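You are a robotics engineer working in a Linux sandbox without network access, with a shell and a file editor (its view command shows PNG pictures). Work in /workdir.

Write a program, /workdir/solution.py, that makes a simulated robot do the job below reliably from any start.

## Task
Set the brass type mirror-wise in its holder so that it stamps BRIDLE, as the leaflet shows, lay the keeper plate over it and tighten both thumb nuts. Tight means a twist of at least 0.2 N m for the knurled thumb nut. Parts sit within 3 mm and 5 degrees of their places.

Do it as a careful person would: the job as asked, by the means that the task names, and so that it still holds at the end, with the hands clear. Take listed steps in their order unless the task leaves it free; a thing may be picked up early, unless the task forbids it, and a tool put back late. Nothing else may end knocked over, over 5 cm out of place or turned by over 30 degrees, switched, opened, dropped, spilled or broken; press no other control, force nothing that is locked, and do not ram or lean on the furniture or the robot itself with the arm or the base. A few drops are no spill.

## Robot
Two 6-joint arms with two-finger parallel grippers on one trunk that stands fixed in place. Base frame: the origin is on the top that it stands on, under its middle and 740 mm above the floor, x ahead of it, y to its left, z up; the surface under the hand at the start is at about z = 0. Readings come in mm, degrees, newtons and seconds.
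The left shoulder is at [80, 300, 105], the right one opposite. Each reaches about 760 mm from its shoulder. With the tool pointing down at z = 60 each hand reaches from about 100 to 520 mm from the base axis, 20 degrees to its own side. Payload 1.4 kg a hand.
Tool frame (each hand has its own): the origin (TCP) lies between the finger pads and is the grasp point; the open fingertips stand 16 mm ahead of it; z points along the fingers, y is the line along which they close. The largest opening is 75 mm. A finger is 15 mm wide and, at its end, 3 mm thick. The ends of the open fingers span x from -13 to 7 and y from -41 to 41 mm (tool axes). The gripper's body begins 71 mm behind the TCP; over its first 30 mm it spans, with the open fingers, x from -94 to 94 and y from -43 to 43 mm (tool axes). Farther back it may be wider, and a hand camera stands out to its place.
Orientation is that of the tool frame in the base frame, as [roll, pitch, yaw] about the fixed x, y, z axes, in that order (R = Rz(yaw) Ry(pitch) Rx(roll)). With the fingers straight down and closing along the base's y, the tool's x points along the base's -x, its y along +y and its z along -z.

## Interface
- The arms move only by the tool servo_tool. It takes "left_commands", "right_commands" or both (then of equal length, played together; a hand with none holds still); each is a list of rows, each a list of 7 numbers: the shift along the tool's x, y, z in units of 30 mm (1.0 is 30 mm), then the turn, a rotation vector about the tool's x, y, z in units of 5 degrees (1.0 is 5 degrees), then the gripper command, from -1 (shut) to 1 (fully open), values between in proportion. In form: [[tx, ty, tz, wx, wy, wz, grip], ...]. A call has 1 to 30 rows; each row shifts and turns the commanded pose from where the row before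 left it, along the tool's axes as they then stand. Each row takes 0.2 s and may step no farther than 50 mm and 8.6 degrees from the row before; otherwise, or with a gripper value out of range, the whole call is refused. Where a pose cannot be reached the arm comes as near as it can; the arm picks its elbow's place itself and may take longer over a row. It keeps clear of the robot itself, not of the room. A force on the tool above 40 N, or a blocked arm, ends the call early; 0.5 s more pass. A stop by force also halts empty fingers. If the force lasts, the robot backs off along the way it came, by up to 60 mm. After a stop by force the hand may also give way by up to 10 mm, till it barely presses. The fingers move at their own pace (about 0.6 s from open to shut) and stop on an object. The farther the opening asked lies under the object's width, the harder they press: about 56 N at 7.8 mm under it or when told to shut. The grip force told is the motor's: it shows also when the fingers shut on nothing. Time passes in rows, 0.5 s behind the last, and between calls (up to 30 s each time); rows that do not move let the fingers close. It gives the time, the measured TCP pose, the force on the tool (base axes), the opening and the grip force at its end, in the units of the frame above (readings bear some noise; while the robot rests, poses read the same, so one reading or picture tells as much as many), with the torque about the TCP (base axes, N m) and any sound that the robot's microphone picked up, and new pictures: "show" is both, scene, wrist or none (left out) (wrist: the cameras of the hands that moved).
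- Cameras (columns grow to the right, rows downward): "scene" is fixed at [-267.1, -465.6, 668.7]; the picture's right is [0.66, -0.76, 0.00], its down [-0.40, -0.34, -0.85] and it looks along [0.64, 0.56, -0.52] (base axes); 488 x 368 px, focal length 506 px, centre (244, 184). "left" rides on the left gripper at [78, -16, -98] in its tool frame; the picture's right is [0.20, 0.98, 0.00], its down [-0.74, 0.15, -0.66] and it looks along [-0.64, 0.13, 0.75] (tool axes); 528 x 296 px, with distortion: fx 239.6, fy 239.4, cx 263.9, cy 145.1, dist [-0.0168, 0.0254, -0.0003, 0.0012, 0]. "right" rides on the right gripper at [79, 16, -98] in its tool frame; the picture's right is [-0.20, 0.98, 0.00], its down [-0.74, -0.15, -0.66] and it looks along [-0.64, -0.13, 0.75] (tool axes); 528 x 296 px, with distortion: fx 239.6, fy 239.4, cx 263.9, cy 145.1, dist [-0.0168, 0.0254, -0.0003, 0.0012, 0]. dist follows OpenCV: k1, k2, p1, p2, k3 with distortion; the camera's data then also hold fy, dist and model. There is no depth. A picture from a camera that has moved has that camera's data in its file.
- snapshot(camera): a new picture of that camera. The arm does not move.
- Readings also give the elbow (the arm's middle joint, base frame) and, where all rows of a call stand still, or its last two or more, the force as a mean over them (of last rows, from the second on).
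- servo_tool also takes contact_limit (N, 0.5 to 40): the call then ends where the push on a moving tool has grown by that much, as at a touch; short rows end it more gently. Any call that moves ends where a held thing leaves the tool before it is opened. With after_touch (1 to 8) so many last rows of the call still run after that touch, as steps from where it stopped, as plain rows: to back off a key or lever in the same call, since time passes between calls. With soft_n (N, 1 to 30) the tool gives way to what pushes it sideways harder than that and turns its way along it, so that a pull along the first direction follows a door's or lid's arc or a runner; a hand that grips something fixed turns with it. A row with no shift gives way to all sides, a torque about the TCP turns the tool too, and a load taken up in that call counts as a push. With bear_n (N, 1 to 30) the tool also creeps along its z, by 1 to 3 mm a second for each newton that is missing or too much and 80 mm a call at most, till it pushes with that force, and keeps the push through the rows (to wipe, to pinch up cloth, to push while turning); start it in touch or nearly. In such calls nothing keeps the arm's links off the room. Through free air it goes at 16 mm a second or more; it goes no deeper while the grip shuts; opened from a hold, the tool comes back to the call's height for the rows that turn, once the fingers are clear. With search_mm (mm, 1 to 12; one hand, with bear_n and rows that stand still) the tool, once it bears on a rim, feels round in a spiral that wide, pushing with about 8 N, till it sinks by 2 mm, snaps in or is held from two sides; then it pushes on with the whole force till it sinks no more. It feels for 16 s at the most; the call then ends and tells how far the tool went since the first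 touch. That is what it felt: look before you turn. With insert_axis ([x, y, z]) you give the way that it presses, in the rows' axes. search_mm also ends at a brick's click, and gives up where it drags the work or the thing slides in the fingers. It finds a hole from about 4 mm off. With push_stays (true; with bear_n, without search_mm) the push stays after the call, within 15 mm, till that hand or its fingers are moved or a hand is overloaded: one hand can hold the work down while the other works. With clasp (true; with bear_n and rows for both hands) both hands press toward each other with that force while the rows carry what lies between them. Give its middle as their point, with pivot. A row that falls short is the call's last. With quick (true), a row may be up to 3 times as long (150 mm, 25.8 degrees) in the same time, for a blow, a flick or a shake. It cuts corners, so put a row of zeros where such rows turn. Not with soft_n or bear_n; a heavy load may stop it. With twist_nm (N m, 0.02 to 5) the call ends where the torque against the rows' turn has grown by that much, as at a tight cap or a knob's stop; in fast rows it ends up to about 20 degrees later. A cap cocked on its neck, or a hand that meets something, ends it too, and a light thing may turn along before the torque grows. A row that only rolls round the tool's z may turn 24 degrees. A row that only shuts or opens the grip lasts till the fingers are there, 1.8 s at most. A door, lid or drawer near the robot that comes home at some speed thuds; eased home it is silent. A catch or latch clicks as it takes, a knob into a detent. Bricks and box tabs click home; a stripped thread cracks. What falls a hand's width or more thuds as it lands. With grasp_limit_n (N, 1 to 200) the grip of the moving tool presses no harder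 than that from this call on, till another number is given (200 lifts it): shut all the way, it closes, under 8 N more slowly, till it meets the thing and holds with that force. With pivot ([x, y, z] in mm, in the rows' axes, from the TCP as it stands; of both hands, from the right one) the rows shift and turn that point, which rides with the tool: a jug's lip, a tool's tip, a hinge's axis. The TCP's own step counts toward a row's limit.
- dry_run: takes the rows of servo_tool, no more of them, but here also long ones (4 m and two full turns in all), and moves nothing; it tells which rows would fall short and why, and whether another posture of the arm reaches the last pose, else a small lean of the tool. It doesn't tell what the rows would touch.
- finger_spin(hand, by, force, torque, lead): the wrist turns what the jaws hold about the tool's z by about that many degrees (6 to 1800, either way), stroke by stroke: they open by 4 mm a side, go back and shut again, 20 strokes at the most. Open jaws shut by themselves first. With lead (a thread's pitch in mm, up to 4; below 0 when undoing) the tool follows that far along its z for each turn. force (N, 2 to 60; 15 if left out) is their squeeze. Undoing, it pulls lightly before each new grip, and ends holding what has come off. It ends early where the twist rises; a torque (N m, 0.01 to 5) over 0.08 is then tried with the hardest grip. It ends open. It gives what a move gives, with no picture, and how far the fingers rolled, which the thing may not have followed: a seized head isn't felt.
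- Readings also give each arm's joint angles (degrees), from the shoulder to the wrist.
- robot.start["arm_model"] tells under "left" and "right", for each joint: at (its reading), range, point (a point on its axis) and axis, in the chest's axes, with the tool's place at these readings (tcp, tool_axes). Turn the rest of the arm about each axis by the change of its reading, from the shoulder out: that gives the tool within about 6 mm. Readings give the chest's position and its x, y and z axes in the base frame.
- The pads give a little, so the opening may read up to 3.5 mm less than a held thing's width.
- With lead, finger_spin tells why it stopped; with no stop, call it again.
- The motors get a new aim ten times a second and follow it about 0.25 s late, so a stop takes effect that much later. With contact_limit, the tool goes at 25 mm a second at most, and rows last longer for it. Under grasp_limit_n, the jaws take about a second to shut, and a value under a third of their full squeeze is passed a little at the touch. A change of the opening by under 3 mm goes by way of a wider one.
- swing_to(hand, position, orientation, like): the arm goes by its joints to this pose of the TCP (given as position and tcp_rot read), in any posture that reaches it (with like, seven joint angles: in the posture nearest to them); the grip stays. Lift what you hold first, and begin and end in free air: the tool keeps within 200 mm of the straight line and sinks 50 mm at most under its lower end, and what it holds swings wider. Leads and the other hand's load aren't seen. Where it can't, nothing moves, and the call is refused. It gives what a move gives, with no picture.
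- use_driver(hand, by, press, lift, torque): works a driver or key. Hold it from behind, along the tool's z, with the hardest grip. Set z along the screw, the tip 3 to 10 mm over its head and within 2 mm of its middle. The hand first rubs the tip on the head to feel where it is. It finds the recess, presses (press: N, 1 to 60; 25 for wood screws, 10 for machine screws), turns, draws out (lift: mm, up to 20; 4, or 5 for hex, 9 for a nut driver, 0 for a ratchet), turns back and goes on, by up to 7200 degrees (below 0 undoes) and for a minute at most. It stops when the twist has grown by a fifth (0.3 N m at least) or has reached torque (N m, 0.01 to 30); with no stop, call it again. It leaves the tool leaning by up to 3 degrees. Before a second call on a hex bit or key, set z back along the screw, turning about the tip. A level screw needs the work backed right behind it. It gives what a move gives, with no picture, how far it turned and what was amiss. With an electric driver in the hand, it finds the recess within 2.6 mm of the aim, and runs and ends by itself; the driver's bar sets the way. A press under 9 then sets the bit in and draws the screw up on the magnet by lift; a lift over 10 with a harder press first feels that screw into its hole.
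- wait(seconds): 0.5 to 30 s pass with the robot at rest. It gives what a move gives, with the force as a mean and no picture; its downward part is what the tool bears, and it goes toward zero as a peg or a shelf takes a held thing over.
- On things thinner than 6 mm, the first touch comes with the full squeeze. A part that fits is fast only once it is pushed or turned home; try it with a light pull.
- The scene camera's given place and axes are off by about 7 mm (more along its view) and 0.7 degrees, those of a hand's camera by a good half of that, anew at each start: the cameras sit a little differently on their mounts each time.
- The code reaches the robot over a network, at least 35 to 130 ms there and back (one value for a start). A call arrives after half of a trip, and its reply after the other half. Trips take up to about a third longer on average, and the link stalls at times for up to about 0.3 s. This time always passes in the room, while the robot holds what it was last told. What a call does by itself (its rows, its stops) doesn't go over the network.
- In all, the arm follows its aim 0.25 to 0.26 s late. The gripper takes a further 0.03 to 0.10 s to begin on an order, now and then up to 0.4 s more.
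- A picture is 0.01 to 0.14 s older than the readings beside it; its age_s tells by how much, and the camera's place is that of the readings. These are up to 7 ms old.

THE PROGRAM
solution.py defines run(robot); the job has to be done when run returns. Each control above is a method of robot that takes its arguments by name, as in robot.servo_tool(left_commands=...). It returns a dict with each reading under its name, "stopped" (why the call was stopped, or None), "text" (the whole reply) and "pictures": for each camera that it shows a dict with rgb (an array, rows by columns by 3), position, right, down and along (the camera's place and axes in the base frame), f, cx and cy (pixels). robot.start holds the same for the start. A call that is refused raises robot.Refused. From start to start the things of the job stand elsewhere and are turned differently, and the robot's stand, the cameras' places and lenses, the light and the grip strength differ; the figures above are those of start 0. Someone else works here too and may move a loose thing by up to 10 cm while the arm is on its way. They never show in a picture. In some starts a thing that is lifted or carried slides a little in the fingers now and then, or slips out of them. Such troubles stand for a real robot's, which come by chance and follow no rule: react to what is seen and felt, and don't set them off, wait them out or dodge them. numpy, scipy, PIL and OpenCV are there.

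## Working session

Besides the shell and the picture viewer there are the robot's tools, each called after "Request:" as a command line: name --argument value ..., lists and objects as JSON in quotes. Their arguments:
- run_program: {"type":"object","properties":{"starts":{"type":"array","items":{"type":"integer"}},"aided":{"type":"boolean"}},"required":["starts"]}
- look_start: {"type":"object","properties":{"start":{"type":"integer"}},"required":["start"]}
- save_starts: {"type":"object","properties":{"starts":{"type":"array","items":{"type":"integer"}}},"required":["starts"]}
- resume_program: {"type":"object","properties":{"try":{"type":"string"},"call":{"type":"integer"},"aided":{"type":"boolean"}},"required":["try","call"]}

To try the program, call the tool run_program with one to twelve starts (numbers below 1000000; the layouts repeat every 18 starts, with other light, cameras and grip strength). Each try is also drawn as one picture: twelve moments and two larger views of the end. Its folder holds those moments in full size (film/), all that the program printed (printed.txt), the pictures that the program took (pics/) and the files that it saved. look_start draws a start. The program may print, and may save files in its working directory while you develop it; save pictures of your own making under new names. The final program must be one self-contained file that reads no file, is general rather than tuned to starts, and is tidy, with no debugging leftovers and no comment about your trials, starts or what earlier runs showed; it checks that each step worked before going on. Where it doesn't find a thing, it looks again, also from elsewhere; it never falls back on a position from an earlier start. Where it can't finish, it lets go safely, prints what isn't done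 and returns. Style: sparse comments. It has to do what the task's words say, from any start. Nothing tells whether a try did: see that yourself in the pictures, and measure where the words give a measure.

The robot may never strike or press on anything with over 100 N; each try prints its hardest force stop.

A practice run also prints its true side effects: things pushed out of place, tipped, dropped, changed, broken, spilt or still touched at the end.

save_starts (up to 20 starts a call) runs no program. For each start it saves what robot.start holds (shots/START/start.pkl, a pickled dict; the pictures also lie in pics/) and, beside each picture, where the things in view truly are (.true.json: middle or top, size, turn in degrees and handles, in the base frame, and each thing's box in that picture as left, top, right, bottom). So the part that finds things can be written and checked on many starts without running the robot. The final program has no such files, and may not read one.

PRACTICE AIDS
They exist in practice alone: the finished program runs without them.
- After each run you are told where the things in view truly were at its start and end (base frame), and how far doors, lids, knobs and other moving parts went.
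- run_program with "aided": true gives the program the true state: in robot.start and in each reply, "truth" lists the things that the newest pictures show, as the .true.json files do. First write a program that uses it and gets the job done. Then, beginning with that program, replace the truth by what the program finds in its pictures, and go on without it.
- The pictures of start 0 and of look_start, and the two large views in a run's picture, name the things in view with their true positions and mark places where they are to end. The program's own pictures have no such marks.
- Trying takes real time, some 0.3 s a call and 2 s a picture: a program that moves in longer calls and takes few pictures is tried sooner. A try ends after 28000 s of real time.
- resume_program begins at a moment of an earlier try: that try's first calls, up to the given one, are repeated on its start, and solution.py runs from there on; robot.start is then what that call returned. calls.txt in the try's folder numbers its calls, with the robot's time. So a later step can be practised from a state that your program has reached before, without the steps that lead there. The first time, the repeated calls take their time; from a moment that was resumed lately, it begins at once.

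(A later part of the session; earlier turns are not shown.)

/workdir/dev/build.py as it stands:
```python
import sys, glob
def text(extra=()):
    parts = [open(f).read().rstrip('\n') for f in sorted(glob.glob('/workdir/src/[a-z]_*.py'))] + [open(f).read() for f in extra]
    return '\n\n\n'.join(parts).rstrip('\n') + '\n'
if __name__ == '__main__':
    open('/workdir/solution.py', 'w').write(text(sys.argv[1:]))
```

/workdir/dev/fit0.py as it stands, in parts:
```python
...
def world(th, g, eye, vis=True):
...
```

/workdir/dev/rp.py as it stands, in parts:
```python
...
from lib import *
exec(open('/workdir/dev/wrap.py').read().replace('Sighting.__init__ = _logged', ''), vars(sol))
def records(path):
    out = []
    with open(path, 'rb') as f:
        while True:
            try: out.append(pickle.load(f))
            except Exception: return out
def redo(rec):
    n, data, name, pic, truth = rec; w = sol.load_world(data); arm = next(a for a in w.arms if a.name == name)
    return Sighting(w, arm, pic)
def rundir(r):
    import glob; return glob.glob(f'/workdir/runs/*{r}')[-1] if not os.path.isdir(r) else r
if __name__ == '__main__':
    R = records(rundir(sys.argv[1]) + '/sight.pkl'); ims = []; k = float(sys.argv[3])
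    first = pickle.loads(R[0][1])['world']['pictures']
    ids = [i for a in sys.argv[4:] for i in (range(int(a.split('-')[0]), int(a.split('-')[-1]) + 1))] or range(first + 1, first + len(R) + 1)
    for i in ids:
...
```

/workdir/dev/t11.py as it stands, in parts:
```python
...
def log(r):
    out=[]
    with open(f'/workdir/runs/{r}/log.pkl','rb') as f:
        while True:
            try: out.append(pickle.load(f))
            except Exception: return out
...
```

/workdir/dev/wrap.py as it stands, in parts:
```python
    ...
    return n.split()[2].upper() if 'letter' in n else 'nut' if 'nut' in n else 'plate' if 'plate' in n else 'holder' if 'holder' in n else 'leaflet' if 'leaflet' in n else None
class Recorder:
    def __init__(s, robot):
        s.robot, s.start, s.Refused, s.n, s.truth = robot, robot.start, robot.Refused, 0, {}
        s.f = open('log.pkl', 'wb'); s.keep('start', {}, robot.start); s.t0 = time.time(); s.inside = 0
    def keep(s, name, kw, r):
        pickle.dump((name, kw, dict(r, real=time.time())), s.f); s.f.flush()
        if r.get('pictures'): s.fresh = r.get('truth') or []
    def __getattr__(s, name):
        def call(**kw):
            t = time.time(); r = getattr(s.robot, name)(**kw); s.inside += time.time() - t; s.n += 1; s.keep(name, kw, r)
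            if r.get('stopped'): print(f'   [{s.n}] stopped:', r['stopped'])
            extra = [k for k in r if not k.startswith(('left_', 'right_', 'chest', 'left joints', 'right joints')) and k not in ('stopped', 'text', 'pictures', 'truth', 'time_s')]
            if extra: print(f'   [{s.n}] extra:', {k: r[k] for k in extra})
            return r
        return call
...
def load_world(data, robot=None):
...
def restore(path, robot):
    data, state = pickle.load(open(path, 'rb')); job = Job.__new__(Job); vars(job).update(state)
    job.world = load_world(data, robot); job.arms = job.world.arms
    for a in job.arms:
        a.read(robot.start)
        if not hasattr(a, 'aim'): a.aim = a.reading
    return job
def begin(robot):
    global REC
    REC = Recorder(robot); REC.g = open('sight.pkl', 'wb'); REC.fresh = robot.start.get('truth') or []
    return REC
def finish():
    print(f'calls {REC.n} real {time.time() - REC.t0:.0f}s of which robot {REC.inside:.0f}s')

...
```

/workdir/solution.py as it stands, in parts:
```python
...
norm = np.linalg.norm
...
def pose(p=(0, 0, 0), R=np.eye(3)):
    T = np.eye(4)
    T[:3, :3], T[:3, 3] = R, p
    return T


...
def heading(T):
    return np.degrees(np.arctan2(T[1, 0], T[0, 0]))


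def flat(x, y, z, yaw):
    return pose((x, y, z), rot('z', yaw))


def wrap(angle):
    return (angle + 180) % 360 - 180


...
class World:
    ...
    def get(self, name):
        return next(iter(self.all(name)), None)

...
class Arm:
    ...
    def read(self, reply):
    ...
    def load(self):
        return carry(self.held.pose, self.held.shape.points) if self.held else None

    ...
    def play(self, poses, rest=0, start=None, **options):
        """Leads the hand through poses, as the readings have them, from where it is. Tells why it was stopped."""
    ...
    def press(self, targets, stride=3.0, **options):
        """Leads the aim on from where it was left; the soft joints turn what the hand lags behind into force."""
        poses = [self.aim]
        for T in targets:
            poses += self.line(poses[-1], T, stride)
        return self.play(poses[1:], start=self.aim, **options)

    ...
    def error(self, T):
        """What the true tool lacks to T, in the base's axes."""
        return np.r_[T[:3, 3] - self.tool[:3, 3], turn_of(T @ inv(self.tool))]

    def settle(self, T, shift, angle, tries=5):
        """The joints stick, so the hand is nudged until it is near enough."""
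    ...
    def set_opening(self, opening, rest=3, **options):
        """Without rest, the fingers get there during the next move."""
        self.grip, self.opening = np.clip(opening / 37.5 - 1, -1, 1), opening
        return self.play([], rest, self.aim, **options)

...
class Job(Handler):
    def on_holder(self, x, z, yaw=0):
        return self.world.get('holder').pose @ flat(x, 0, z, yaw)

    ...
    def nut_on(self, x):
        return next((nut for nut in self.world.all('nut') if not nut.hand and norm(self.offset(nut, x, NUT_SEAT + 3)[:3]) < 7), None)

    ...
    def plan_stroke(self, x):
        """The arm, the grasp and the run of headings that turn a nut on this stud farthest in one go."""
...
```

```bash
cd /workdir; python3 - <<'E'
import re
s=open('dev/wrap.py').read()
s=s.replace("""        def call(**kw):
            t = time.time(); r =""","""        def call(**kw):
            if time.time() - s.t0 > LIMIT: raise SystemError('dev time limit')
            t = time.time(); r =""")
s=s.replace("class Recorder:","LIMIT = 3600\nclass Recorder:")
s+='''
def records(path):
    out = []
    with open(path, 'rb') as f:
        while True:
            try: out.append(pickle.load(f))
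            except Exception: return out
def restore_at(run, n, robot, cp):
    """The job as it was at the picture taken in call n."""
    job = restore(f'/workdir/runs/{run}/{cp}.pkl', robot)
    rec = next(r for r in records(f'/workdir/runs/{run}/sight.pkl') if r[0] == n)
    job.world = load_world(rec[1], robot); job.arms = job.world.arms
    for a in job.arms: a.read(robot.start)
    return job
'''
open('dev/wrap.py','w').write(s)
E
cat > dev/x6.py <<'E'
LIMIT = 900
def run(robot):
    robot = begin(robot)
    try:
        job = restore_at('015_start12', 128, robot, 'cp66'); x = -100
        nut = job.nut_on(x); arm, grasp, yaws = job.plan_stroke(x); print(arm.name, yaws)
        def aim(yaw): return flat(*nut.pose[:3, 3], heading(job.on_holder(0, 0)) + yaw) @ grasp.pose
        def state(label, yaw):
            m0 = arm.moment[2]
            arm.play([], 1, arm.aim, show='wrist'); r = arm.reply
            T = [t for t in r['truth'] if 'nut' in t['name'] and t['centre'][2] > 30]; H = [t for t in r['truth'] if 'holder' in t['name']]
            print(label, 'M', m0, arm.moment[2], 'F', arm.force, 'err', arm.error(aim(yaw)), 'open', arm.opening, r[arm.name + '_finger_force'], [(t['centre'], t['yaw']) for t in T + H], [l for l in r['text'].split('\n') if 'sound' in l])
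        arm.settle(aim(yaws[0]), 1.5, 2); arm.aim = arm.reading
        arm.set_opening(0, 4, grasp_limit_n=200); state('gripped', yaws[0])
        yaw = yaws[0]
        while yaw > yaws[-1]:
            yaw -= 8 if yaw > yaws[0] - 70 else 3
            arm.press([aim(yaw)], 12); state(f'yaw {yaw - yaws[0]}', yaw)
            if norm(arm.error(aim(yaw))[:2]) > 6 or arm.moment[2] > .8 or yaw < yaws[0] - 160: break
        arm.set_opening(42); state('open', yaw)
    except Exception: traceback.print_exc(file=sys.stdout)
    finish()
E
python3 dev/build.py dev/wrap.py dev/x6.py; python3 -c "import ast;ast.parse(open('solution.py').read())"; python3 - <<'E'
import sys; sys.path.insert(0,'/workdir/dev')
from t11 import *
L=log('015_start12')
for i,(n,kw,r) in enumerate(L):
    if 60<i<140:
        for t in r.get('truth') or []:
            if 'nut' in t['name'] and t['centre'][2]>30: print(i,t['centre'],t['yaw'])
E
```

```text
61 [365.0, 235.0, 56.0] 45.0
62 [365.0, 235.0, 49.0] 46.0
63 [365.0, 235.0, 49.0] 46.0
64 [365.0, 235.0, 49.0] 46.0
65 [365.0, 235.0, 49.0] 46.0
66 [365.0, 235.0, 49.0] 46.0
67 [365.0, 235.0, 49.0] 46.0
68 [365.0, 235.0, 49.0] 46.0
69 [365.0, 235.0, 49.0] 46.0
70 [365.0, 235.0, 49.0] 46.0
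71 [365.0, 235.0, 49.0] 46.0
72 [365.0, 235.0, 49.0] 46.0
73 [365.0, 235.0, 48.0] 174.0
74 [365.0, 235.0, 48.0] 174.0
75 [365.0, 235.0, 48.0] 174.0
76 [365.0, 235.0, 48.0] 174.0
77 [365.0, 235.0, 48.0] 174.0
78 [365.0, 235.0, 48.0] 174.0
79 [365.0, 235.0, 48.0] 174.0
80 [365.0, 235.0, 48.0] -57.0
81 [365.0, 235.0, 48.0] -57.0
82 [365.0, 235.0, 48.0] -57.0
83 [365.0, 235.0, 48.0] -57.0
84 [365.0, 235.0, 48.0] -57.0
85 [365.0, 235.0, 48.0] -57.0
86 [365.0, 235.0, 48.0] -57.0
87 [365.0, 235.0, 47.0] 73.0
88 [365.0, 235.0, 47.0] 73.0
89 [365.0, 235.0, 47.0] 73.0
90 [365.0, 235.0, 47.0] 73.0
91 [365.0, 235.0, 47.0] 73.0
92 [365.0, 235.0, 47.0] 73.0
93 [365.0, 235.0, 47.0] 73.0
94 [365.0, 235.0, 46.0] -160.0
95 [365.0, 235.0, 46.0] -160.0
96 [365.0, 235.0, 46.0] -160.0
97 [365.0, 235.0, 46.0] -160.0
98 [365.0, 235.0, 46.0] -160.0
99 [366.0, 235.0, 46.0] -160.0
100 [366.0, 235.0, 46.0] -23.0
101 [366.0, 235.0, 46.0] -23.0
102 [366.0, 235.0, 46.0] -23.0
103 [366.0, 235.0, 46.0] -23.0
104 [366.0, 235.0, 46.0] -23.0
105 [366.0, 235.0, 46.0] -23.0
106 [366.0, 235.0, 45.0] 107.0
107 [366.0, 235.0, 45.0] 107.0
108 [366.0, 235.0, 45.0] 107.0
109 [366.0, 235.0, 45.0] 107.0
110 [366.0, 235.0, 45.0] 107.0
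111 [366.0, 235.0, 45.0] 107.0
112 [366.0, 235.0, 45.0] -128.0
113 [366.0, 235.0, 45.0] -128.0
114 [366.0, 235.0, 45.0] -126.0
115 [366.0, 235.0, 45.0] -126.0
116 [366.0, 235.0, 45.0] -126.0
117 [366.0, 235.0, 45.0] -126.0
118 [366.0, 235.0, 44.0] 7.0
119 [366.0, 235.0, 44.0] 7.0
120 [366.0, 235.0, 44.0] 6.0
121 [366.0, 235.0, 44.0] 6.0
122 [366.0, 235.0, 44.0] 6.0
123 [366.0, 235.0, 44.0] 6.0
124 [366.0, 235.0, 43.0] 133.0
125 [366.0, 235.0, 43.0] 133.0
126 [366.0, 235.0, 43.0] 133.0
127 [366.0, 235.0, 43.0] 133.0
128 [366.0, 235.0, 43.0] 133.0
129 [366.0, 235.0, 43.0] 133.0
130 [366.0, 235.0, 43.0] 31.0
131 [366.0, 235.0, 43.0] 31.0
132 [366.0, 235.0, 43.0] 31.0
133 [366.0, 235.0, 43.0] 31.0
134 [366.0, 235.0, 43.0] 31.0
135 [366.0, 235.0, 43.0] 31.0
136 [366.0, 235.0, 43.0] 31.0
137 [366.0, 235.0, 43.0] 30.0
138 [366.0, 235.0, 43.0] 30.0
139 [365.0, 235.0, 43.0] 30.0
```

Request:
resume_program --try "015_start12" --call 128 --aided true

```text
start 12: the program ran to its end; ended at 351 s after 82 calls; force stops 0; side effects: none; picture: runs/016_start12/film.png
truly, at the start (base frame, mm): brass letter b block middle [318.0, -234.0, 26.0], turned 134.0 degrees; brass letter r block middle [351.0, 424.0, 26.0], turned -66.0 degrees; brass letter i block middle [156.0, -111.0, 26.0], turned -107.0 degrees; brass letter d block middle [154.0, 306.0, 26.0], turned 64.0 degrees; brass letter l block middle [435.0, -172.0, 26.0], turned -26.0 degrees; brass letter e block middle [299.0, 76.0, 26.0], turned 1.0 degrees; slotted keeper plate middle [235.0, 185.0, 23.0], turned -90.0 degrees; knurled thumb nut middle [300.0, 357.0, 15.0], turned 135.0 degrees; knurled thumb nut middle [147.0, -25.0, 15.0], turned 67.0 degrees; brass letter t block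 middle [360.0, 370.0, 26.0], turned -97.0 degrees; steel type holder middle [365.0, 135.0, 28.0], turned -90.0 degrees; brass type work board middle [400.0, 135.0, 10.0], turned -90.0 degrees; brass type leaflet middle [579.0, 135.0, 142.0], turned -90.0 degrees; brass letter h block middle [220.0, -170.0, 26.0], turned -84.0 degrees; coiled belt strap middle [647.0, 276.0, 446.0], turned -113.0 degrees; coiled belt strap middle [647.0, 370.0, 449.0], turned 180.0 degrees
truly, at the end (base frame, mm): brass letter b block middle [318.0, -234.0, 26.0], turned 134.0 degrees; brass letter r block middle [351.0, 424.0, 26.0], turned -66.0 degrees; brass letter i block middle [156.0, -111.0, 26.0], turned -107.0 degrees; brass letter d block middle [154.0, 306.0, 26.0], turned 64.0 degrees; brass letter l block middle [435.0, -172.0, 26.0], turned -26.0 degrees; brass letter e block middle [299.0, 76.0, 26.0], turned 1.0 degrees; slotted keeper plate middle [366.0, 134.0, 33.0], turned -90.0 degrees; knurled thumb nut middle [366.0, 235.0, 43.0], turned 11.0 degrees; knurled thumb nut middle [147.0, -25.0, 15.0], turned 66.0 degrees; steel type holder middle [365.0, 135.0, 28.0], turned -90.0 degrees; brass type work board middle [400.0, 135.0, 10.0], turned -90.0 degrees; brass letter t block middle [360.0, 370.0, 26.0], turned -97.0 degrees; brass type leaflet middle [579.0, 135.0, 142.0], turned -90.0 degrees
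.21] open 25.6 56.1 [([365.0, 235.0, 43.0], 15.0), ([365.0, 135.0, 28.0], -90.0)] []
    [61] press ->  F [1.6 0.2 3.3] M [-0.17  0.15  0.69] 
yaw -135 M 0.69 0.64 F [ 0.4 -0.4  0.8] err [ 1.09 -0.28  0.94  0.46 -0.04 -5.71] open 25.7 56.3 [([365.0, 235.0, 43.0], 13.0), ([365.0, 135.0, 28.0], -90.0)] []
    [63] press ->  F [ 1.7 -1.6  0.2] M [0.01 0.05 0.69] 
yaw -138 M 0.69 0.69 F [-0.7 -1.6 -0.2] err [ 0.8  -0.27  0.9   0.51  0.05 -6.01] open 25.8 55.7 [([365.0, 235.0, 43.0], 12.0), ([365.0, 135.0, 28.0], -90.0)] []
    [65] press ->  F [-0.3 -0.4  1.7] M [-0.03 -0.03  0.74] 
yaw -141 M 0.74 0.67 F [ 0.3 -1.2  1.3] err [ 0.48  0.22  0.9   0.23  0.13 -5.82] open 26.1 55.8 [([365.0, 235.0, 43.0], 12.0), ([365.0, 135.0, 28.0], -90.0)] []
    [67] press ->  F [ 0.3 -0.8  0.7] M [ 0.05 -0.11  0.7 ] 
yaw -144 M 0.7 0.67 F [ 0.1 -0.3  1. ] err [ 0.19  0.53  0.96  0.27 -0.   -5.92] open 26.4 55.8 [([365.0, 235.0, 43.0], 12.0), ([365.0, 135.0, 28.0], -90.0)] []
    [69] press ->  F [-1.6 -1.7 -1. ] M [ 0.04 -0.15  0.65] 
yaw -147 M 0.65 0.63 F [-0.5 -1.1 -0.4] err [ 0.48  0.15  0.92  0.5   0.48 -5.23] open 26.4 55.8 [([365.0, 235.0, 43.0], 11.0), ([365.0, 135.0, 28.0], -90.0)] []
    [71] press ->  F [-1.2 -0.5 -0.4] M [ 0.   -0.07  0.54] 
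yaw -150 M 0.54 0.53 F [-1.3 -0.8  1.4] err [ 0.18  0.57  0.97  0.57  0.3  -4.73] open 26.4 56.2 [([366.0, 235.0, 43.0], 11.0), ([365.0, 135.0, 28.0], -90.0)] []
    [73] press ->  F [-0.3 -2.1  1.6] M [-0.06 -0.11  0.54] 
yaw -153 M 0.54 0.48 F [-0.7 -1.4  1.1] err [ 0.18  0.29  0.91  0.57  0.34 -4.33] open 26.4 56.4 [([366.0, 235.0, 43.0], 11.0), ([365.0, 135.0, 28.0], -90.0)] []
    [75] press ->  F [-1.9 -0.6 -0.3] M [ 0.02 -0.1   0.47] 
yaw -156 M 0.47 0.43 F [ 0.4 -0.1  1.2] err [ 0.46  0.21  0.92  0.36  0.19 -3.73] open 26.0 56.1 [([366.0, 235.0, 43.0], 11.0), ([365.0, 135.0, 28.0], -90.0)] []
    [77] press ->  F [-0.5 -1.1  1. ] M [-0.01 -0.07  0.3 ] 
yaw -159 M 0.3 0.25 F [-0.6 -0.8 -0.3] err [ 0.26  0.25  0.76  0.28  0.03 -3.03] open 25.8 56.1 [([366.0, 235.0, 43.0], 11.0), ([365.0, 135.0, 28.0], -90.0)] []
    [79] press ->  F [ 1.  -1.6  1.3] M [ 0.13 -0.14  0.18] 
yaw -162 M 0.18 0.16 F [ 0.4 -1.   0.5] err [-0.03  0.79  0.74  0.45  0.05 -2.24] open 25.6 56.5 [([366.0, 235.0, 43.0], 11.0), ([365.0, 135.0, 28.0], -90.0)] []
open M 0.04 0.04 F [0.4 0.3 0.1] err [-0.85  0.42  0.83  0.41  0.07 -1.04] open 42.4 0.1 [([366.0, 235.0, 43.0], 11.0), ([365.0, 135.0, 28.0], -90.0)] []
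calls 82 real 168s of which robot 168s
```

```bash
cd /workdir; grep -v "press ->" runs/016_start12/printed.txt | cut -c1-230
```

```text
[0] plan_stroke 
left [-168 -176 -184 -192 -200 -208 -216 -224 -232 -240 -248 -256 -264 -272 -280 -288 -296 -304 -312 -320 -328 -336 -344 -352 -360 -368 -376 -384 -392 -400]
gripped M -0.02 -0.05 F [ 0.   0.2 -0.5] err [ 0.26  0.74  0.32  0.01  0.53 -0.09] open 25.5 56.0 [([365.0, 235.0, 43.0], 133.0), ([365.0, 135.0, 28.0], -90.0)] []
yaw -8 M 0.04 0.0 F [-0.5 -1.2 -1. ] err [-0.08  0.5   0.36 -0.06  0.47 -0.69] open 25.5 55.6 [([365.0, 235.0, 43.0], 125.0), ([365.0, 135.0, 28.0], -90.0)] []
yaw -16 M 0.03 0.04 F [-0.3 -0.4  0.3] err [ 0.05  0.53  0.46  0.02  0.33 -0.29] open 25.5 56.1 [([365.0, 235.0, 43.0], 118.0), ([365.0, 135.0, 28.0], -90.0)] []
yaw -24 M 0.0 -0.01 F [-0.6 -0.1 -0.2] err [ 0.44  0.26  0.63  0.08  0.13 -0.69] open 25.4 55.6 [([365.0, 235.0, 43.0], 111.0), ([365.0, 135.0, 28.0], -90.0)] []
yaw -32 M 0.0 -0.02 F [ 0.3 -0.3 -0.8] err [ 0.88  0.85  0.7   0.08  0.19 -0.89] open 25.4 55.8 [([365.0, 235.0, 43.0], 104.0), ([365.0, 135.0, 28.0], -90.0)] []
yaw -40 M -0.01 -0.01 F [ 0.   0.  -0.3] err [ 1.    0.67  0.74  0.34 -0.07 -0.79] open 25.4 55.6 [([365.0, 235.0, 43.0], 96.0), ([365.0, 135.0, 28.0], -90.0)] []
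yaw -48 M 0.06 -0.01 F [ 0.7 -0.8 -0.5] err [ 1.17  0.49  0.79  0.49  0.06 -0.89] open 25.5 56.0 [([365.0, 235.0, 43.0], 88.0), ([365.0, 135.0, 28.0], -90.0)] []
yaw -56 M 0.03 0.0 F [ 0.3 -0.3 -0.2] err [ 1.21  0.88  0.89  0.52 -0.19 -0.79] open 25.5 56.2 [([365.0, 235.0, 43.0], 81.0), ([365.0, 135.0, 28.0], -90.0)] []
yaw -64 M 0.0 0.0 F [ 0.5 -1.2 -0.7] err [ 1.51  0.68  0.69  0.34 -0.03 -1.07] open 25.5 56.1 [([365.0, 235.0, 43.0], 73.0), ([365.0, 135.0, 28.0], -90.0)] []
yaw -72 M 0.02 0.02 F [-0.3 -0.6 -0.1] err [ 1.69  0.51  0.68  0.42 -0.09 -1.06] open 25.5 56.5 [([365.0, 235.0, 43.0], 65.0), ([365.0, 135.0, 28.0], -90.0)] []
yaw -75 M 0.02 0.04 F [-1.2 -0.8 -0.1] err [ 1.79  0.63  0.78  0.34 -0.19 -0.86] open 25.5 56.3 [([365.0, 235.0, 43.0], 62.0), ([365.0, 135.0, 28.0], -90.0)] []
yaw -78 M 0.04 0.0 F [ 0.4 -1.3  0.1] err [ 1.7   0.66  0.79  0.26 -0.28 -0.75] open 25.5 55.6 [([365.0, 235.0, 43.0], 59.0), ([365.0, 135.0, 28.0], -90.0)] []
yaw -81 M 0.05 0.05 F [-0.2  0.5 -0.9] err [ 1.81  0.51  0.83  0.31 -0.17 -1.15] open 25.5 56.0 [([365.0, 235.0, 43.0], 57.0), ([365.0, 135.0, 28.0], -90.0)] []
yaw -84 M 0.09 0.05 F [-1.8  0.1 -0.3] err [ 1.7   0.45  1.04  0.21 -0.16 -0.84] open 25.5 55.9 [([365.0, 235.0, 43.0], 54.0), ([365.0, 135.0, 28.0], -90.0)] []
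yaw -87 M 0.06 0.06 F [-1.1 -0.7 -0.2] err [ 1.82  0.4   0.96  0.29 -0.37 -1.04] open 25.7 55.8 [([365.0, 235.0, 43.0], 51.0), ([365.0, 135.0, 28.0], -90.0)] []
yaw -90 M 0.07 0.05 F [ 0.9 -0.4  0.2] err [ 1.73  0.27  0.91  0.34 -0.17 -1.54] open 25.7 56.1 [([365.0, 235.0, 43.0], 49.0), ([365.0, 135.0, 28.0], -90.0)] []
yaw -93 M 0.13 0.08 F [-2.   0.7 -1.2] err [ 2.21  0.6   0.99  0.22 -0.45 -1.24] open 25.7 56.3 [([365.0, 235.0, 43.0], 45.0), ([365.0, 135.0, 28.0], -90.0)] []
yaw -96 M 0.12 0.06 F [-0.5 -0.7  0.1] err [ 2.13  0.57  1.05  0.42 -0.34 -1.54] open 25.7 56.0 [([365.0, 235.0, 43.0], 43.0), ([365.0, 135.0, 28.0], -90.0)] []
yaw -99 M 0.15 0.13 F [-0.6 -0.8  0.7] err [ 2.14  0.43  1.08  0.44 -0.37 -1.84] open 25.7 55.9 [([365.0, 235.0, 43.0], 40.0), ([365.0, 135.0, 28.0], -90.0)] []
yaw -102 M 0.12 0.14 F [-0.5 -0.5  0.6] err [ 2.13  0.39  1.11  0.37 -0.2  -1.93] open 25.7 56.6 [([365.0, 235.0, 43.0], 37.0), ([365.0, 135.0, 28.0], -90.0)] []
yaw -105 M 0.14 0.12 F [-1.9 -0.7 -0.7] err [ 2.04  0.07  1.14  0.51 -0.43 -2.23] open 25.7 55.6 [([365.0, 235.0, 43.0], 35.0), ([365.0, 135.0, 28.0], -90.0)] []
yaw -108 M 0.16 0.15 F [ 0.5 -0.9 -1.2] err [ 2.03  0.13  1.07  0.46 -0.27 -2.22] open 25.7 56.1 [([365.0, 235.0, 43.0], 32.0), ([365.0, 135.0, 28.0], -90.0)] []
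yaw -111 M 0.25 0.22 F [ 0.5 -1.1  0.2] err [ 2.03  0.11  1.    0.4  -0.28 -2.72] open 25.7 56.2 [([365.0, 235.0, 43.0], 30.0), ([365.0, 135.0, 28.0], -90.0)] []
yaw -114 M 0.3 0.23 F [ 0.4 -0.5 -0.1] err [ 2.04  0.08  1.04  0.36 -0.18 -3.12] open 25.7 55.9 [([365.0, 235.0, 43.0], 27.0), ([365.0, 135.0, 28.0], -90.0)] []
yaw -117 M 0.36 0.3 F [ 0.8 -0.8 -0.1] err [ 1.94  0.06  0.97  0.32 -0.18 -3.62] open 25.7 56.3 [([365.0, 235.0, 43.0], 26.0), ([365.0, 135.0, 28.0], -90.0)] []
yaw -120 M 0.56 0.4 F [-0.2 -1.1 -0.3] err [ 1.65 -0.34  1.11  0.38 -0.22 -3.82] open 25.7 55.7 [([365.0, 235.0, 43.0], 23.0), ([365.0, 135.0, 28.0], -90.0)] []
yaw -123 M 0.48 0.45 F [-0.5 -0.9 -0.1] err [ 1.56 -0.36  1.05  0.34 -0.21 -4.32] open 25.6 56.0 [([365.0, 235.0, 43.0], 21.0), ([365.0, 135.0, 28.0], -90.0)] []
yaw -126 M 0.52 0.54 F [ 1.2 -1.3  0.6] err [ 1.47 -0.36  1.11  0.45 -0.14 -4.71] open 25.6 56.1 [([365.0, 235.0, 43.0], 19.0), ([365.0, 135.0, 28.0], -90.0)] []
yaw -129 M 0.55 0.6 F [-0.2  0.9  0.9] err [ 1.37 -0.38  1.03  0.29 -0.19 -5.11] open 25.6 56.1 [([365.0, 235.0, 43.0], 17.0), ([365.0, 135.0, 28.0], -90.0)] []
yaw -132 M 0.68 0.65 F [ 0.8 -0.9  0.7] err [ 1.18 -0.37  0.98  0.42 -0.14 -5.21] open 25.6 56.1 [([365.0, 235.0, 43.0], 15.0), ([365.0, 135.0, 28.0], -90.0)] []
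yaw -135 M 0.69 0.64 F [ 0.4 -0.4  0.8] err [ 1.09 -0.28  0.94  0.46 -0.04 -5.71] open 25.7 56.3 [([365.0, 235.0, 43.0], 13.0), ([365.0, 135.0, 28.0], -90.0)] []
yaw -138 M 0.69 0.69 F [-0.7 -1.6 -0.2] err [ 0.8  -0.27  0.9   0.51  0.05 -6.01] open 25.8 55.7 [([365.0, 235.0, 43.0], 12.0), ([365.0, 135.0, 28.0], -90.0)] []
yaw -141 M 0.74 0.67 F [ 0.3 -1.2  1.3] err [ 0.48  0.22  0.9   0.23  0.13 -5.82] open 26.1 55.8 [([365.0, 235.0, 43.0], 12.0), ([365.0, 135.0, 28.0], -90.0)] []
yaw -144 M 0.7 0.67 F [ 0.1 -0.3  1. ] err [ 0.19  0.53  0.96  0.27 -0.   -5.92] open 26.4 55.8 [([365.0, 235.0, 43.0], 12.0), ([365.0, 135.0, 28.0], -90.0)] []
yaw -147 M 0.65 0.63 F [-0.5 -1.1 -0.4] err [ 0.48  0.15  0.92  0.5   0.48 -5.23] open 26.4 55.8 [([365.0, 235.0, 43.0], 11.0), ([365.0, 135.0, 28.0], -90.0)] []
yaw -150 M 0.54 0.53 F [-1.3 -0.8  1.4] err [ 0.18  0.57  0.97  0.57  0.3  -4.73] open 26.4 56.2 [([366.0, 235.0, 43.0], 11.0), ([365.0, 135.0, 28.0], -90.0)] []
yaw -153 M 0.54 0.48 F [-0.7 -1.4  1.1] err [ 0.18  0.29  0.91  0.57  0.34 -4.33] open 26.4 56.4 [([366.0, 235.0, 43.0], 11.0), ([365.0, 135.0, 28.0], -90.0)] []
yaw -156 M 0.47 0.43 F [ 0.4 -0.1  1.2] err [ 0.46  0.21  0.92  0.36  0.19 -3.73] open 26.0 56.1 [([366.0, 235.0, 43.0], 11.0), ([365.0, 135.0, 28.0], -90.0)] []
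yaw -159 M 0.3 0.25 F [-0.6 -0.8 -0.3] err [ 0.26  0.25  0.76  0.28  0.03 -3.03] open 25.8 56.1 [([366.0, 235.0, 43.0], 11.0), ([365.0, 135.0, 28.0], -90.0)] []
yaw -162 M 0.18 0.16 F [ 0.4 -1.   0.5] err [-0.03  0.79  0.74  0.45  0.05 -2.24] open 25.6 56.5 [([366.0, 235.0, 43.0], 11.0), ([365.0, 135.0, 28.0], -90.0)] []
open M 0.04 0.04 F [0.4 0.3 0.1] err [-0.85  0.42  0.83  0.41  0.07 -1.04] open 42.4 0.1 [([366.0, 235.0, 43.0], 11.0), ([365.0, 135.0, 28.0], -90.0)] []
calls 82 real 168s of which robot 168s
```

```bash
cd /workdir; python3 - <<'E'
import sys,glob,os; sys.path.insert(0,'/workdir/dev')
from t11 import *
for d in sorted(glob.glob('runs/0*')):
    if not os.path.exists(d+'/log.pkl'): continue
    try: L=log(os.path.basename(d))
    except Exception as e: continue
    grip={'left':None,'right':None}
    for i,e in enumerate(L):
        if len(e)!=3: break
        n,kw,r=e
        for a in ('left','right'):
            rows=kw.get(a+'_commands')
            if not rows: continue
            if rows[-1][6]<-.99 and r[a+'_gripper_width']>10 and grip[a] is None: grip[a]=(i,r['time_s'],np.array(r[a+'_position']),r[a+'_gripper_width'])
            elif rows[-1][6]>-.99: grip[a]=None
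            if grip[a] and (r[a+'_gripper_width']<grip[a][3]-5 or 'left the tool' in (r.get('stopped') or '')):
                g=grip[a]; print(d[5:],i,a,'held since',g[0],'dt %.1f'%(r['time_s']-g[1]),'from',g[2],'now',np.array(r[a+'_position']),'w',g[3],'->',r[a+'_gripper_width'],len(rows),(r.get('stopped') or '')[:40],[l for l in r['text'].split('\n') if 'sound' in l]); grip[a]=None
E
```

```text
011_start2 33 left held since 29 dt 3.6 from [ 418.7 -130.4   48.9] now [ 417.5 -129.2  121.3] w 19.6 -> 0.0 2  []
012_start2 52 left held since 51 dt 1.2 from [380.2 149.3  40.8] now [379.3 149.   92.7] w 19.5 -> 0.0 3  []
012_start2 144 left held since 143 dt 1.2 from [265.4  35.5  52.6] now [264.1  37.  103.2] w 21.7 -> 0.0 3  []
013_start0 16 left held since 13 dt 3.3 from [478.8 203.9  27.3] now [416.1 233.3  87.3] w 26.3 -> 0.0 3  []
014_start0 29 right held since 27 dt 4.0 from [ 436.3 -254.7   27.4] now [275.6 -61.   92.1] w 26.1 -> 0.1 10 stopped in row 9 (right hand): the held  []
014_start11 37 left held since 36 dt 1.1 from [183.1 210.9  26.3] now [183.3 211.1  78.8] w 25.9 -> 0.0 3  []
015_start1 130 left held since 129 dt 3.5 from [412.3  36.7  60.6] now [430.6  23.2  60.7] w 26.6 -> 8.8 23 stopped in row 14 (left hand): the held  []
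015_start1 140 left held since 139 dt 3.3 from [396.   33.8  55.3] now [420.4  30.2  57.7] w 26.8 -> 11.8 24 stopped in row 14 (left hand): the held  []
015_start1 150 left held since 149 dt 4.5 from [395.7  35.2  57.4] now [399.7  14.7  57.6] w 26.2 -> 10.7 23 stopped in row 20 (left hand): the held  []
015_start1 199 left held since 198 dt 4.8 from [357.   34.2  59.3] now [369.5  18.9  58.9] w 26.7 -> 6.4 29 stopped in row 21 (left hand): the held  []
015_start12 137 left held since 136 dt 6.5 from [367.3 234.1  58.9] now [353.1 216.4  54.7] w 26.0 -> 0.0 30 stopped in row 30 (left hand): the held  []
015_start13 17 left held since 14 dt 4.1 from [328.7 127.2  37. ] now [468.2  72.1  85.5] w 45.4 -> 0.0 6 stopped in row 6 (left hand): the held t []
015_start3 138 left held since 137 dt 3.2 from [416.5  38.7  55.2] now [429.1  26.8  57.6] w 26.3 -> 4.2 22 stopped in row 14 (left hand): the held  []
015_start3 167 left held since 166 dt 3.3 from [389.8  35.7  54.4] now [401.4  19.9  56.9] w 26.1 -> 5.5 23 stopped in row 14 (left hand): the held  []
015_start3 176 left held since 175 dt 3.1 from [389.6  36.5  55.9] now [399.7  22.4  57.6] w 25.9 -> 0.1 23 stopped in row 13 (left hand): the held  []
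015_start3 186 left held since 185 dt 3.1 from [389.3  36.4  56.6] now [399.7  22.7  58. ] w 26.3 -> 8.2 23 stopped in row 13 (left hand): the held  []
015_start3 196 left held since 195 dt 3.0 from [387.8  36.4  56.1] now [398.5  22.1  59.5] w 26.3 -> 8.7 23 stopped in row 12 (left hand): the held  []
015_start3 206 left held since 205 dt 5.1 from [386.1  35.4  55.9] now [376.8  24.1  58.9] w 26.4 -> 7.7 23 stopped in row 23 (left hand): the held  []
015_start7 176 right held since 175 dt 4.0 from [466.2 -20.7  58.3] now [477.5 -21.7  61.1] w 26.0 -> 0.1 19 stopped in row 18 (right hand): the held []
015_start7 190 right held since 189 dt 3.2 from [466.4 -20.9  55.1] now [476.3 -10.9  66.3] w 25.7 -> 8.3 19 stopped in row 13 (right hand): the held []
015_start7 243 right held since 242 dt 3.8 from [466.1 -20.8  55.1] now [476.1 -17.6  61.1] w 25.8 -> 17.6 19 stopped in row 16 (right hand): the held []
015_start7 250 right held since 249 dt 3.2 from [465.5 -21.5  61.6] now [469.8 -13.9  65.2] w 25.4 -> 2.2 19 stopped in row 14 (right hand): the held []
015_start7 260 right held since 259 dt 4.0 from [465.4 -20.8  55.7] now [476.8 -19.1  63.3] w 25.9 -> 6.6 19 stopped in row 18 (right hand): the held []
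015_start7 281 right held since 280 dt 3.2 from [466.3 -22.5  61.8] now [468.1 -15.4  65.6] w 25.6 -> 8.3 19 stopped in row 14 (right hand): the held []
015_start7 309 right held since 308 dt 3.3 from [465.7 -21.8  55.9] now [477.3 -14.1  63. ] w 25.6 -> 4.2 19 stopped in row 14 (right hand): the held []
015_start7 323 right held since 322 dt 3.2 from [465.6 -21.   55.9] now [477.3 -11.9  62.4] w 25.8 -> 2.8 19 stopped in row 14 (right hand): the held []
015_start7 343 right held since 342 dt 2.8 from [466.3 -26.5  54.7] now [440.1 -29.6  52.6] w 26.3 -> 7.7 19 stopped in row 12 (right hand): the held []
015_start7 368 right held since 367 dt 4.2 from [465.6 -21.8  60. ] now [477.1 -23.5  61.5] w 26.2 -> 8.0 19 stopped in row 19 (right hand): the held []
015_start7 392 right held since 391 dt 3.3 from [466.  -22.4  55.2] now [475.9 -13.   62.2] w 26.5 -> 9.9 19 stopped in row 14 (right hand): the held []
015_start7 401 right held since 400 dt 5.4 from [465.3 -22.9  57.7] now [444.8  -4.7  58.6] w 26.4 -> 9.7 19 stopped in row 19 (right hand): the held []
015_start7 410 right held since 409 dt 3.5 from [469.7 -20.8  56. ] now [441.  -15.1  52.4] w 26.4 -> 3.3 19 stopped in row 15 (right hand): the held []
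015_start7 447 right held since 446 dt 3.4 from [470.  -19.1  59.2] now [443.6 -16.   53.9] w 26.3 -> 4.3 19 stopped in row 15 (right hand): the held []
015_start7 480 right held since 479 dt 3.7 from [470.3 -18.4  58.7] now [442.6 -10.1  53.7] w 26.5 -> 0.0 19 stopped in row 16 (right hand): the held []
015_start7 490 right held since 489 dt 2.4 from [474.3 -17.8  56.7] now [453.6 -25.8  54.6] w 26.2 -> 2.3 19 stopped in row 10 (right hand): the held []
015_start7 501 right held since 500 dt 5.3 from [473.  -11.9  58.9] now [452.6   2.9  58.2] w 26.2 -> 11.0 19 stopped in row 19 (right hand): the held []
015_start7 523 left held since 522 dt 1.9 from [468.6 -12.8  68.3] now [467.  -10.9  75.5] w 25.6 -> 19.5 18 stopped in row 7 (left hand): the held t []
015_start7 539 left held since 538 dt 3.1 from [467.1 -15.1  62. ] now [459.2  13.3  59.2] w 25.8 -> 0.1 18 stopped in row 13 (left hand): the held  []
015_start7 555 left held since 554 dt 3.6 from [468.  -14.9  63.6] now [469.9  16.5  58.8] w 25.5 -> 0.0 18 stopped in row 16 (left hand): the held  []
015_start7 615 left held since 614 dt 2.6 from [467.6 -14.2  64.2] now [455.6   6.   60.9] w 25.6 -> 8.3 18 stopped in row 10 (left hand): the held  []
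015_start7 624 left held since 623 dt 1.6 from [469.1 -13.7  70.3] now [462.9 -10.3  73.9] w 25.6 -> 13.7 18 stopped in row 6 (left hand): the held t []
015_start7 632 left held since 631 dt 1.6 from [470.4 -12.5  68.6] now [465.9 -12.8  74.9] w 25.6 -> 13.1 18 stopped in row 6 (left hand): the held t []
015_start7 720 left held since 719 dt 3.0 from [470.7 -13.3  68.5] now [470.6 -10.8  72.4] w 25.5 -> 13.8 18 stopped in row 13 (left hand): the held  []
015_start7 752 left held since 751 dt 3.1 from [470.  -13.5  62.1] now [481.8 -17.5  70.8] w 26.0 -> 8.4 18 stopped in row 13 (left hand): the held  []
015_start7 773 left held since 772 dt 3.3 from [469.3 -13.9  62.6] now [480.5 -16.6  72.7] w 25.9 -> 4.3 18 stopped in row 14 (left hand): the held  []
015_start7 802 left held since 801 dt 3.0 from [468.8 -13.8  67.8] now [467.7  -9.5  72.9] w 25.6 -> 11.9 18 stopped in row 13 (left hand): the held  []
015_start7 809 left held since 808 dt 4.9 from [468.7 -13.2  65.7] now [476.1   2.2  69. ] w 25.8 -> 7.5 18 stopped in row 18 (left hand): the held  []
015_start7 854 left held since 853 dt 1.9 from [469.6 -13.1  68.7] now [464.7 -14.2  74.6] w 25.7 -> 16.7 18 stopped in row 7 (left hand): the held t []
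015_start7 918 left held since 917 dt 4.2 from [470.4 -13.3  67.5] now [473.6 -21.6  68.5] w 25.9 -> 0.0 18 stopped in row 18 (left hand): the held  []
015_start7 954 left held since 953 dt 4.5 from [469.6 -13.2  65.8] now [476.8   0.1  71.6] w 25.8 -> 14.6 18 stopped in row 18 (left hand): the held  []
015_start7 1138 left held since 1137 dt 3.2 from [469.1 -13.8  62.8] now [478.8 -19.9  70.4] w 25.9 -> 10.3 18 stopped in row 14 (left hand): the held  []
015_start7 1170 left held since 1169 dt 3.1 from [469.1 -13.6  63.1] now [479.3 -20.2  69.7] w 25.9 -> 10.5 18 stopped in row 13 (left hand): the held  []
015_start7 1187 left held since 1186 dt 3.4 from [469.  -13.   68.1] now [476.6 -14.8  72.2] w 26.0 -> 11.0 18 stopped in row 14 (left hand): the held  []
015_start7 1195 left held since 1194 dt 3.2 from [470.3 -11.7  69. ] now [475.   -7.4  72.3] w 25.8 -> 9.8 18 stopped in row 13 (left hand): the held  []
015_start7 1210 left held since 1209 dt 4.2 from [469.2 -13.2  66.6] now [472.1 -21.5  67.4] w 25.8 -> 2.6 18 stopped in row 18 (left hand): the held  []
015_start7 1255 left held since 1254 dt 3.3 from [469.7 -13.1  64.1] now [476.2 -20.3  71.5] w 26.2 -> 4.5 18 stopped in row 14 (left hand): the held  []
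015_start7 1292 left held since 1291 dt 3.3 from [469.4 -12.8  63.8] now [478.1 -18.3  71.4] w 26.1 -> 8.6 18 stopped in row 14 (left hand): the held  []
015_start7 1299 left held since 1298 dt 3.4 from [469.8 -12.1  66.4] now [476.7 -20.8  69.6] w 26.0 -> 1.8 18 stopped in row 15 (left hand): the held  []
015_start7 1306 left held since 1305 dt 3.4 from [468.3 -12.5  66.1] now [477.6 -18.8  70.6] w 25.9 -> 4.2 18 stopped in row 15 (left hand): the held  []
015_start7 1314 left held since 1313 dt 4.5 from [469.4 -12.   67.1] now [475.   -1.8  69.4] w 26.1 -> 13.9 18 stopped in row 18 (left hand): the held  []
```

```bash
cd /workdir; grep -v "move \[" runs/012_start2/printed.txt | cut -c1-250 | tail -62
```

```text
    [74] press -> B [53.85 -0.97 11.09] rot [-0.29  1.82  0.1 ] F [-2.2  3.8 -0.9] M [-0.03  0.04 -0.04] 
  [78] pic 21 l 0.3s holder 1.8,2.5,-0.8,-0 | leaflet@584,86,-90 | E 1.7,1.8,-0.3,-0 | B 1.4,1.7,-0.3,-0
== checkpoint 78 B
{'B': array([ 0.52, -0.08,  0.02,  0.02])}
[78] choose_grasp 
[78] pick R left at [318.22 345.09] grasp [-16.   0. 179.] cost 10
  [80] pic 22 l 0.3s holder 1.8,2.5,-0.7,-0 | P 2.5,4.2,-0.1,-0 | D 3.9,3.9,-0.2,-0 | R 2.2,4.0,-0.0,0 | plate 1.9,3.7,-0.6,-0
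  [87] pic 23 l 0.3s holder 1.8,2.4,-0.7,-0 | leaflet@584,86,-90 | L 1.1,3.2,-0.1,0 | E 1.6,1.7,-0.3,-0 | R* 1.9,1.3,0.6,-0 | plate 1.9,3.5,-0.6,-1 | B 1.3,1.7,-0.3,-0
  [90] pic 24 l 0.3s holder 1.8,2.4,-0.8,-0 | leaflet@584,86,-90 | E 1.5,1.7,-0.3,-0 | R* 1.9,2.1,0.7,1 | plate 1.9,3.5,-0.6,-1 | B 1.4,1.8,-0.3,-0
    [93] press -> R [32.24  0.55 10.08] rot [ 0.64  0.23 -0.07] F [-1.   1.  -0.4] M [ 0.   -0.02  0.01] 
    [94] press -> R [34.37 -0.25 10.47] rot [-0.21  1.96  0.33] F [-1.3  4.2 -0.1] M [ 0.   -0.01 -0.07] 
  [98] pic 25 l 0.3s holder 1.6,2.2,-0.8,-0 | leaflet@584,86,-90 | L 1.0,3.1,-0.1,0 | E 1.4,1.5,-0.3,-0 | R 0.8,1.7,-0.3,-0 | plate 1.9,3.3,-0.6,-1 | B 0.4,1.7,-0.3,0
== checkpoint 98 R
{'B': array([0.26, 0.07, 0.05, 0.08]), 'R': array([0.39, 0.35, 0.05, 0.02])}
[98] choose_grasp 
[98] pick I left at [ 444.57 -177.6 ] grasp [  0. -40.   0.] cost 40
  [100] pic 26 l 0.1s leaflet@584,86,-90 | I -0.4,1.4,-0.0,-0 | nut -0.4,0.1,-0.3,0
  [106] pic 27 l 0.2s holder 1.6,2.2,-0.7,-0 | leaflet@584,86,-90 | I* 1.6,1.7,-0.4,-1 | E 1.4,1.5,-0.3,-0 | R 0.9,1.8,-0.4,-0 | plate 1.8,3.3,-0.6,-1
  [109] pic 28 l 0.2s holder 1.6,2.2,-0.7,-0 | leaflet@584,86,-90 | I* 1.5,2.9,-0.6,0 | E 1.5,1.5,-0.3,-0 | plate 1.8,3.3,-0.6,-1
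    [111] press -> I [11.21 -0.09  9.7 ] rot [-0.01 -0.15  0.19] F [-0.2 -0.2  0.9] M [ 0.03  0.03 -0.03] 
    [112] press -> I [13.16 -0.61  9.87] rot [-0.71  1.48  1.32] F [-2.2  5.   0.3] M [-0.06  0.   -0.09] 
  [116] pic 29 l 0.2s holder 1.5,2.1,-0.7,-0 | leaflet@584,86,-90 | I 1.8,1.7,-0.3,-1 | E 1.3,1.4,-0.3,-0 | plate 1.8,3.3,-0.6,-1
== checkpoint 116 I
{'B': array([ 0.27,  0.11, -0.01,  0.06]), 'R': array([ 0.33,  0.43, -0.07,  0.01]), 'I': array([ 0.55,  0.35, -0.02,  0.01])}
[116] choose_grasp 
[116] pick D left at [507.91 457.64] grasp [  0.   0. 180.] cost 0
  [119] pic 30 l 0.2s P 2.6,4.1,-0.1,-0 | D 3.8,3.6,-0.2,0
  [129] pic 31 l 0.3s holder 1.5,2.1,-0.7,-0 | leaflet@583,86,-90 | I 1.9,1.9,-0.3,-1 | T 2.6,3.3,-0.1,-0 | D* 2.2,1.9,-0.3,-0 | R 1.8,1.6,-0.3,-0 | plate 1.8,3.2,-0.6,-1
  [131] pic 32 l 0.2s holder 1.5,2.0,-0.7,-0 | leaflet@583,86,-90 | I 1.9,1.9,-0.2,-1 | D* 1.5,1.2,0.5,-0 | R 1.8,1.6,-0.3,-0 | plate 1.8,3.2,-0.6,-1
    [133] press -> D [-10.36   0.24   9.47] rot [ 0.44 -0.2  -0.42] F [-4.2  0.8  0.2] M [0.03 0.03 0.03] 
    [134] press -> D [-6.02 -0.3  10.12] rot [-0.22  1.35  0.07] F [-3.   3.7 -0.1] M [-0.06 -0.02 -0.02] 
  [138] pic 33 l 0.3s holder 1.4,2.0,-0.7,-0 | leaflet@583,86,-90 | I 1.8,1.7,-0.3,0 | D 1.7,1.9,-0.3,-0 | R 1.8,1.5,-0.3,-0 | plate 1.7,3.1,-0.6,-1 | B 1.3,1.4,-0.3,0
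== checkpoint 138 D
{'B': array([ 0.27,  0.23, -0.03,  0.07]), 'R': array([ 0.38,  0.6 , -0.03,  0.05]), 'I': array([0.33, 0.53, 0.03, 0.08]), 'D': array([0.36, 0.22, 0.03, 0.01])}
[138] choose_grasp 
[138] pick L left at [277.83  51.91] grasp [  0. -40.   0.] cost 40
  [140] pic 34 l 0.5s holder 1.4,1.9,-0.7,-0 | L 0.9,2.8,-0.1,0 | D 1.6,2.1,-0.4,-0 | R 4.6,1.7,-0.3,-0 | plate 1.7,3.0,-0.6,-1 hints [('block', [316.0, -214.0])]
Trying again: the L block slipped out of the hand.
   [145] stopped: stopped in row 1 (left hand): the held thing left the tool; the commanded pose is now the measured one
Trying again: the left arm was stopped: stopped in row 1 (left hand): the held thing left the tool; the commanded pose is now the measured one.
  [147] pic 35 l 0.4s holder 1.4,1.9,-0.8,-0 | I 1.9,1.7,-0.2,0 | D 1.7,2.1,-0.3,-0 | R 3.2,0.8,-0.3,3 | plate 1.7,3.0,-0.6,-1 | B 1.3,1.4,-0.3,0 | L 1.4,3.0,-0.1,-0 hints [('block', [316.0, -214.0])]
[147] choose_grasp 
[147] pick L left at [277.36  51.  ] grasp [  0. -40.   0.] cost 40
  [149] pic 36 l 0.4s holder 1.4,1.9,-0.7,-0 | I 1.9,1.7,-0.2,0 | D 1.7,2.1,-0.3,-1 | plate 1.7,3.0,-0.6,-1 | L 1.3,3.1,-0.0,-0 hints [('block', [316.0, -214.0])]
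  [156] pic 37 l 0.2s holder 1.4,1.9,-0.7,-0 | leaflet@583,85,-90 | D 1.7,2.1,-0.3,-0 | E 1.3,1.2,-0.4,-0 | plate 1.7,3.0,-0.6,-1 | L* 1.8,1.3,-0.2,0 hints [('block', [316.0, -214.0])]
  [159] pic 38 l 0.2s holder 1.4,1.9,-0.7,-0 | leaflet@583,85,-90 | E 1.3,1.2,-0.4,-0 | plate 1.7,3.0,-0.6,-1 | L* 2.1,2.3,-0.6,1 hints [('block', [316.0, -214.0])]
    [161] press -> L [-28.66  -0.06   9.05] rot [ 0.43 -0.65 -0.07] F [-1.4  0.6  0.9] M [ 0.07  0.08 -0.01] 
    [162] press -> L [-25.98  -0.09   8.79] rot [-0.12  1.22  0.97] F [-2.5  4.1  3. ] M [ 0.12  0.   -0.11] 
  [166] pic 39 l 0.2s holder 1.3,1.8,-0.7,-0 | leaflet@583,85,-90 | E 1.3,1.2,-0.4,-0 | plate 1.7,3.0,-0.6,-1 | L 1.9,1.4,-0.3,-1 hints [('block', [316.0, -214.0])]
== checkpoint 166 L
{'B': array([0.21, 0.25, 0.04, 0.09]), 'R': array([0.96, 1.97, 0.04, 0.05]), 'I': array([0.21, 0.55, 0.1 , 0.03]), 'D': array([ 0.03,  0.27, -0.02,  0.07]), 'L': array([ 0.87,  0.39, -0.02,  0.01])}
[166] choose_grasp 
[166] pick E left at [545.24  31.17] grasp [  0. -40.   0.] cost 40
  [168] pic 40 l 0.1s leaflet@583,85,-90 | E 1.3,1.2,-0.4,-0 hints [('block', [316.0, -214.0])]
  [177] pic 41 l 0.2s holder 1.3,1.8,-0.7,-0 | leaflet@583,85,-90 | E* 1.7,3.4,0.2,-0 | plate 1.6,3.0,-0.6,-1 | L 2.0,1.8,-0.4,-1 hints [('block', [316.0, -214.0])]
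  [180] pic 42 l 0.2s holder 1.3,1.7,-0.7,-0 | leaflet@583,85,-90 | E* 1.2,1.5,-0.7,-0 | plate 1.6,3.0,-0.7,-1 hints [('block', [316.0, -214.0])]
    [182] press -> E [-49.38   0.56   9.27] rot [ 0.62 -0.43 -0.12] F [-1.1  0.   1.7] M [0.02 0.03 0.03] 
    [183] press -> E [-51.25   0.97   9.68] rot [ 0.54 -0.36 -0.3 ] F [-0.8 -0.7 -0.2] M [0.04 0.02 0.06] 
  [187] pic 43 l 0.1s holder 1.3,1.8,-0.7,-0 | leaflet@583,85,-90 | E 1.9,2.3,-0.3,1 | plate 1.6,3.0,-0.7,-1 hints [('block', [316.0, -214.0])]
== checkpoint 187 E
{'B': array([0.2 , 0.24, 0.04, 0.1 ]), 'R': array([0.94, 1.99, 0.04, 0.06]), 'I': array([0.2 , 0.55, 0.09, 0.05]), 'D': array([ 0.01,  0.27, -0.03,  0.07]), 'L': array([ 0.49,  0.51, -0.08,  0.03]), 'E': array([0.01, 0.33, 0.02, 0.02])}
calls 187 real 885s of which robot 861s
```

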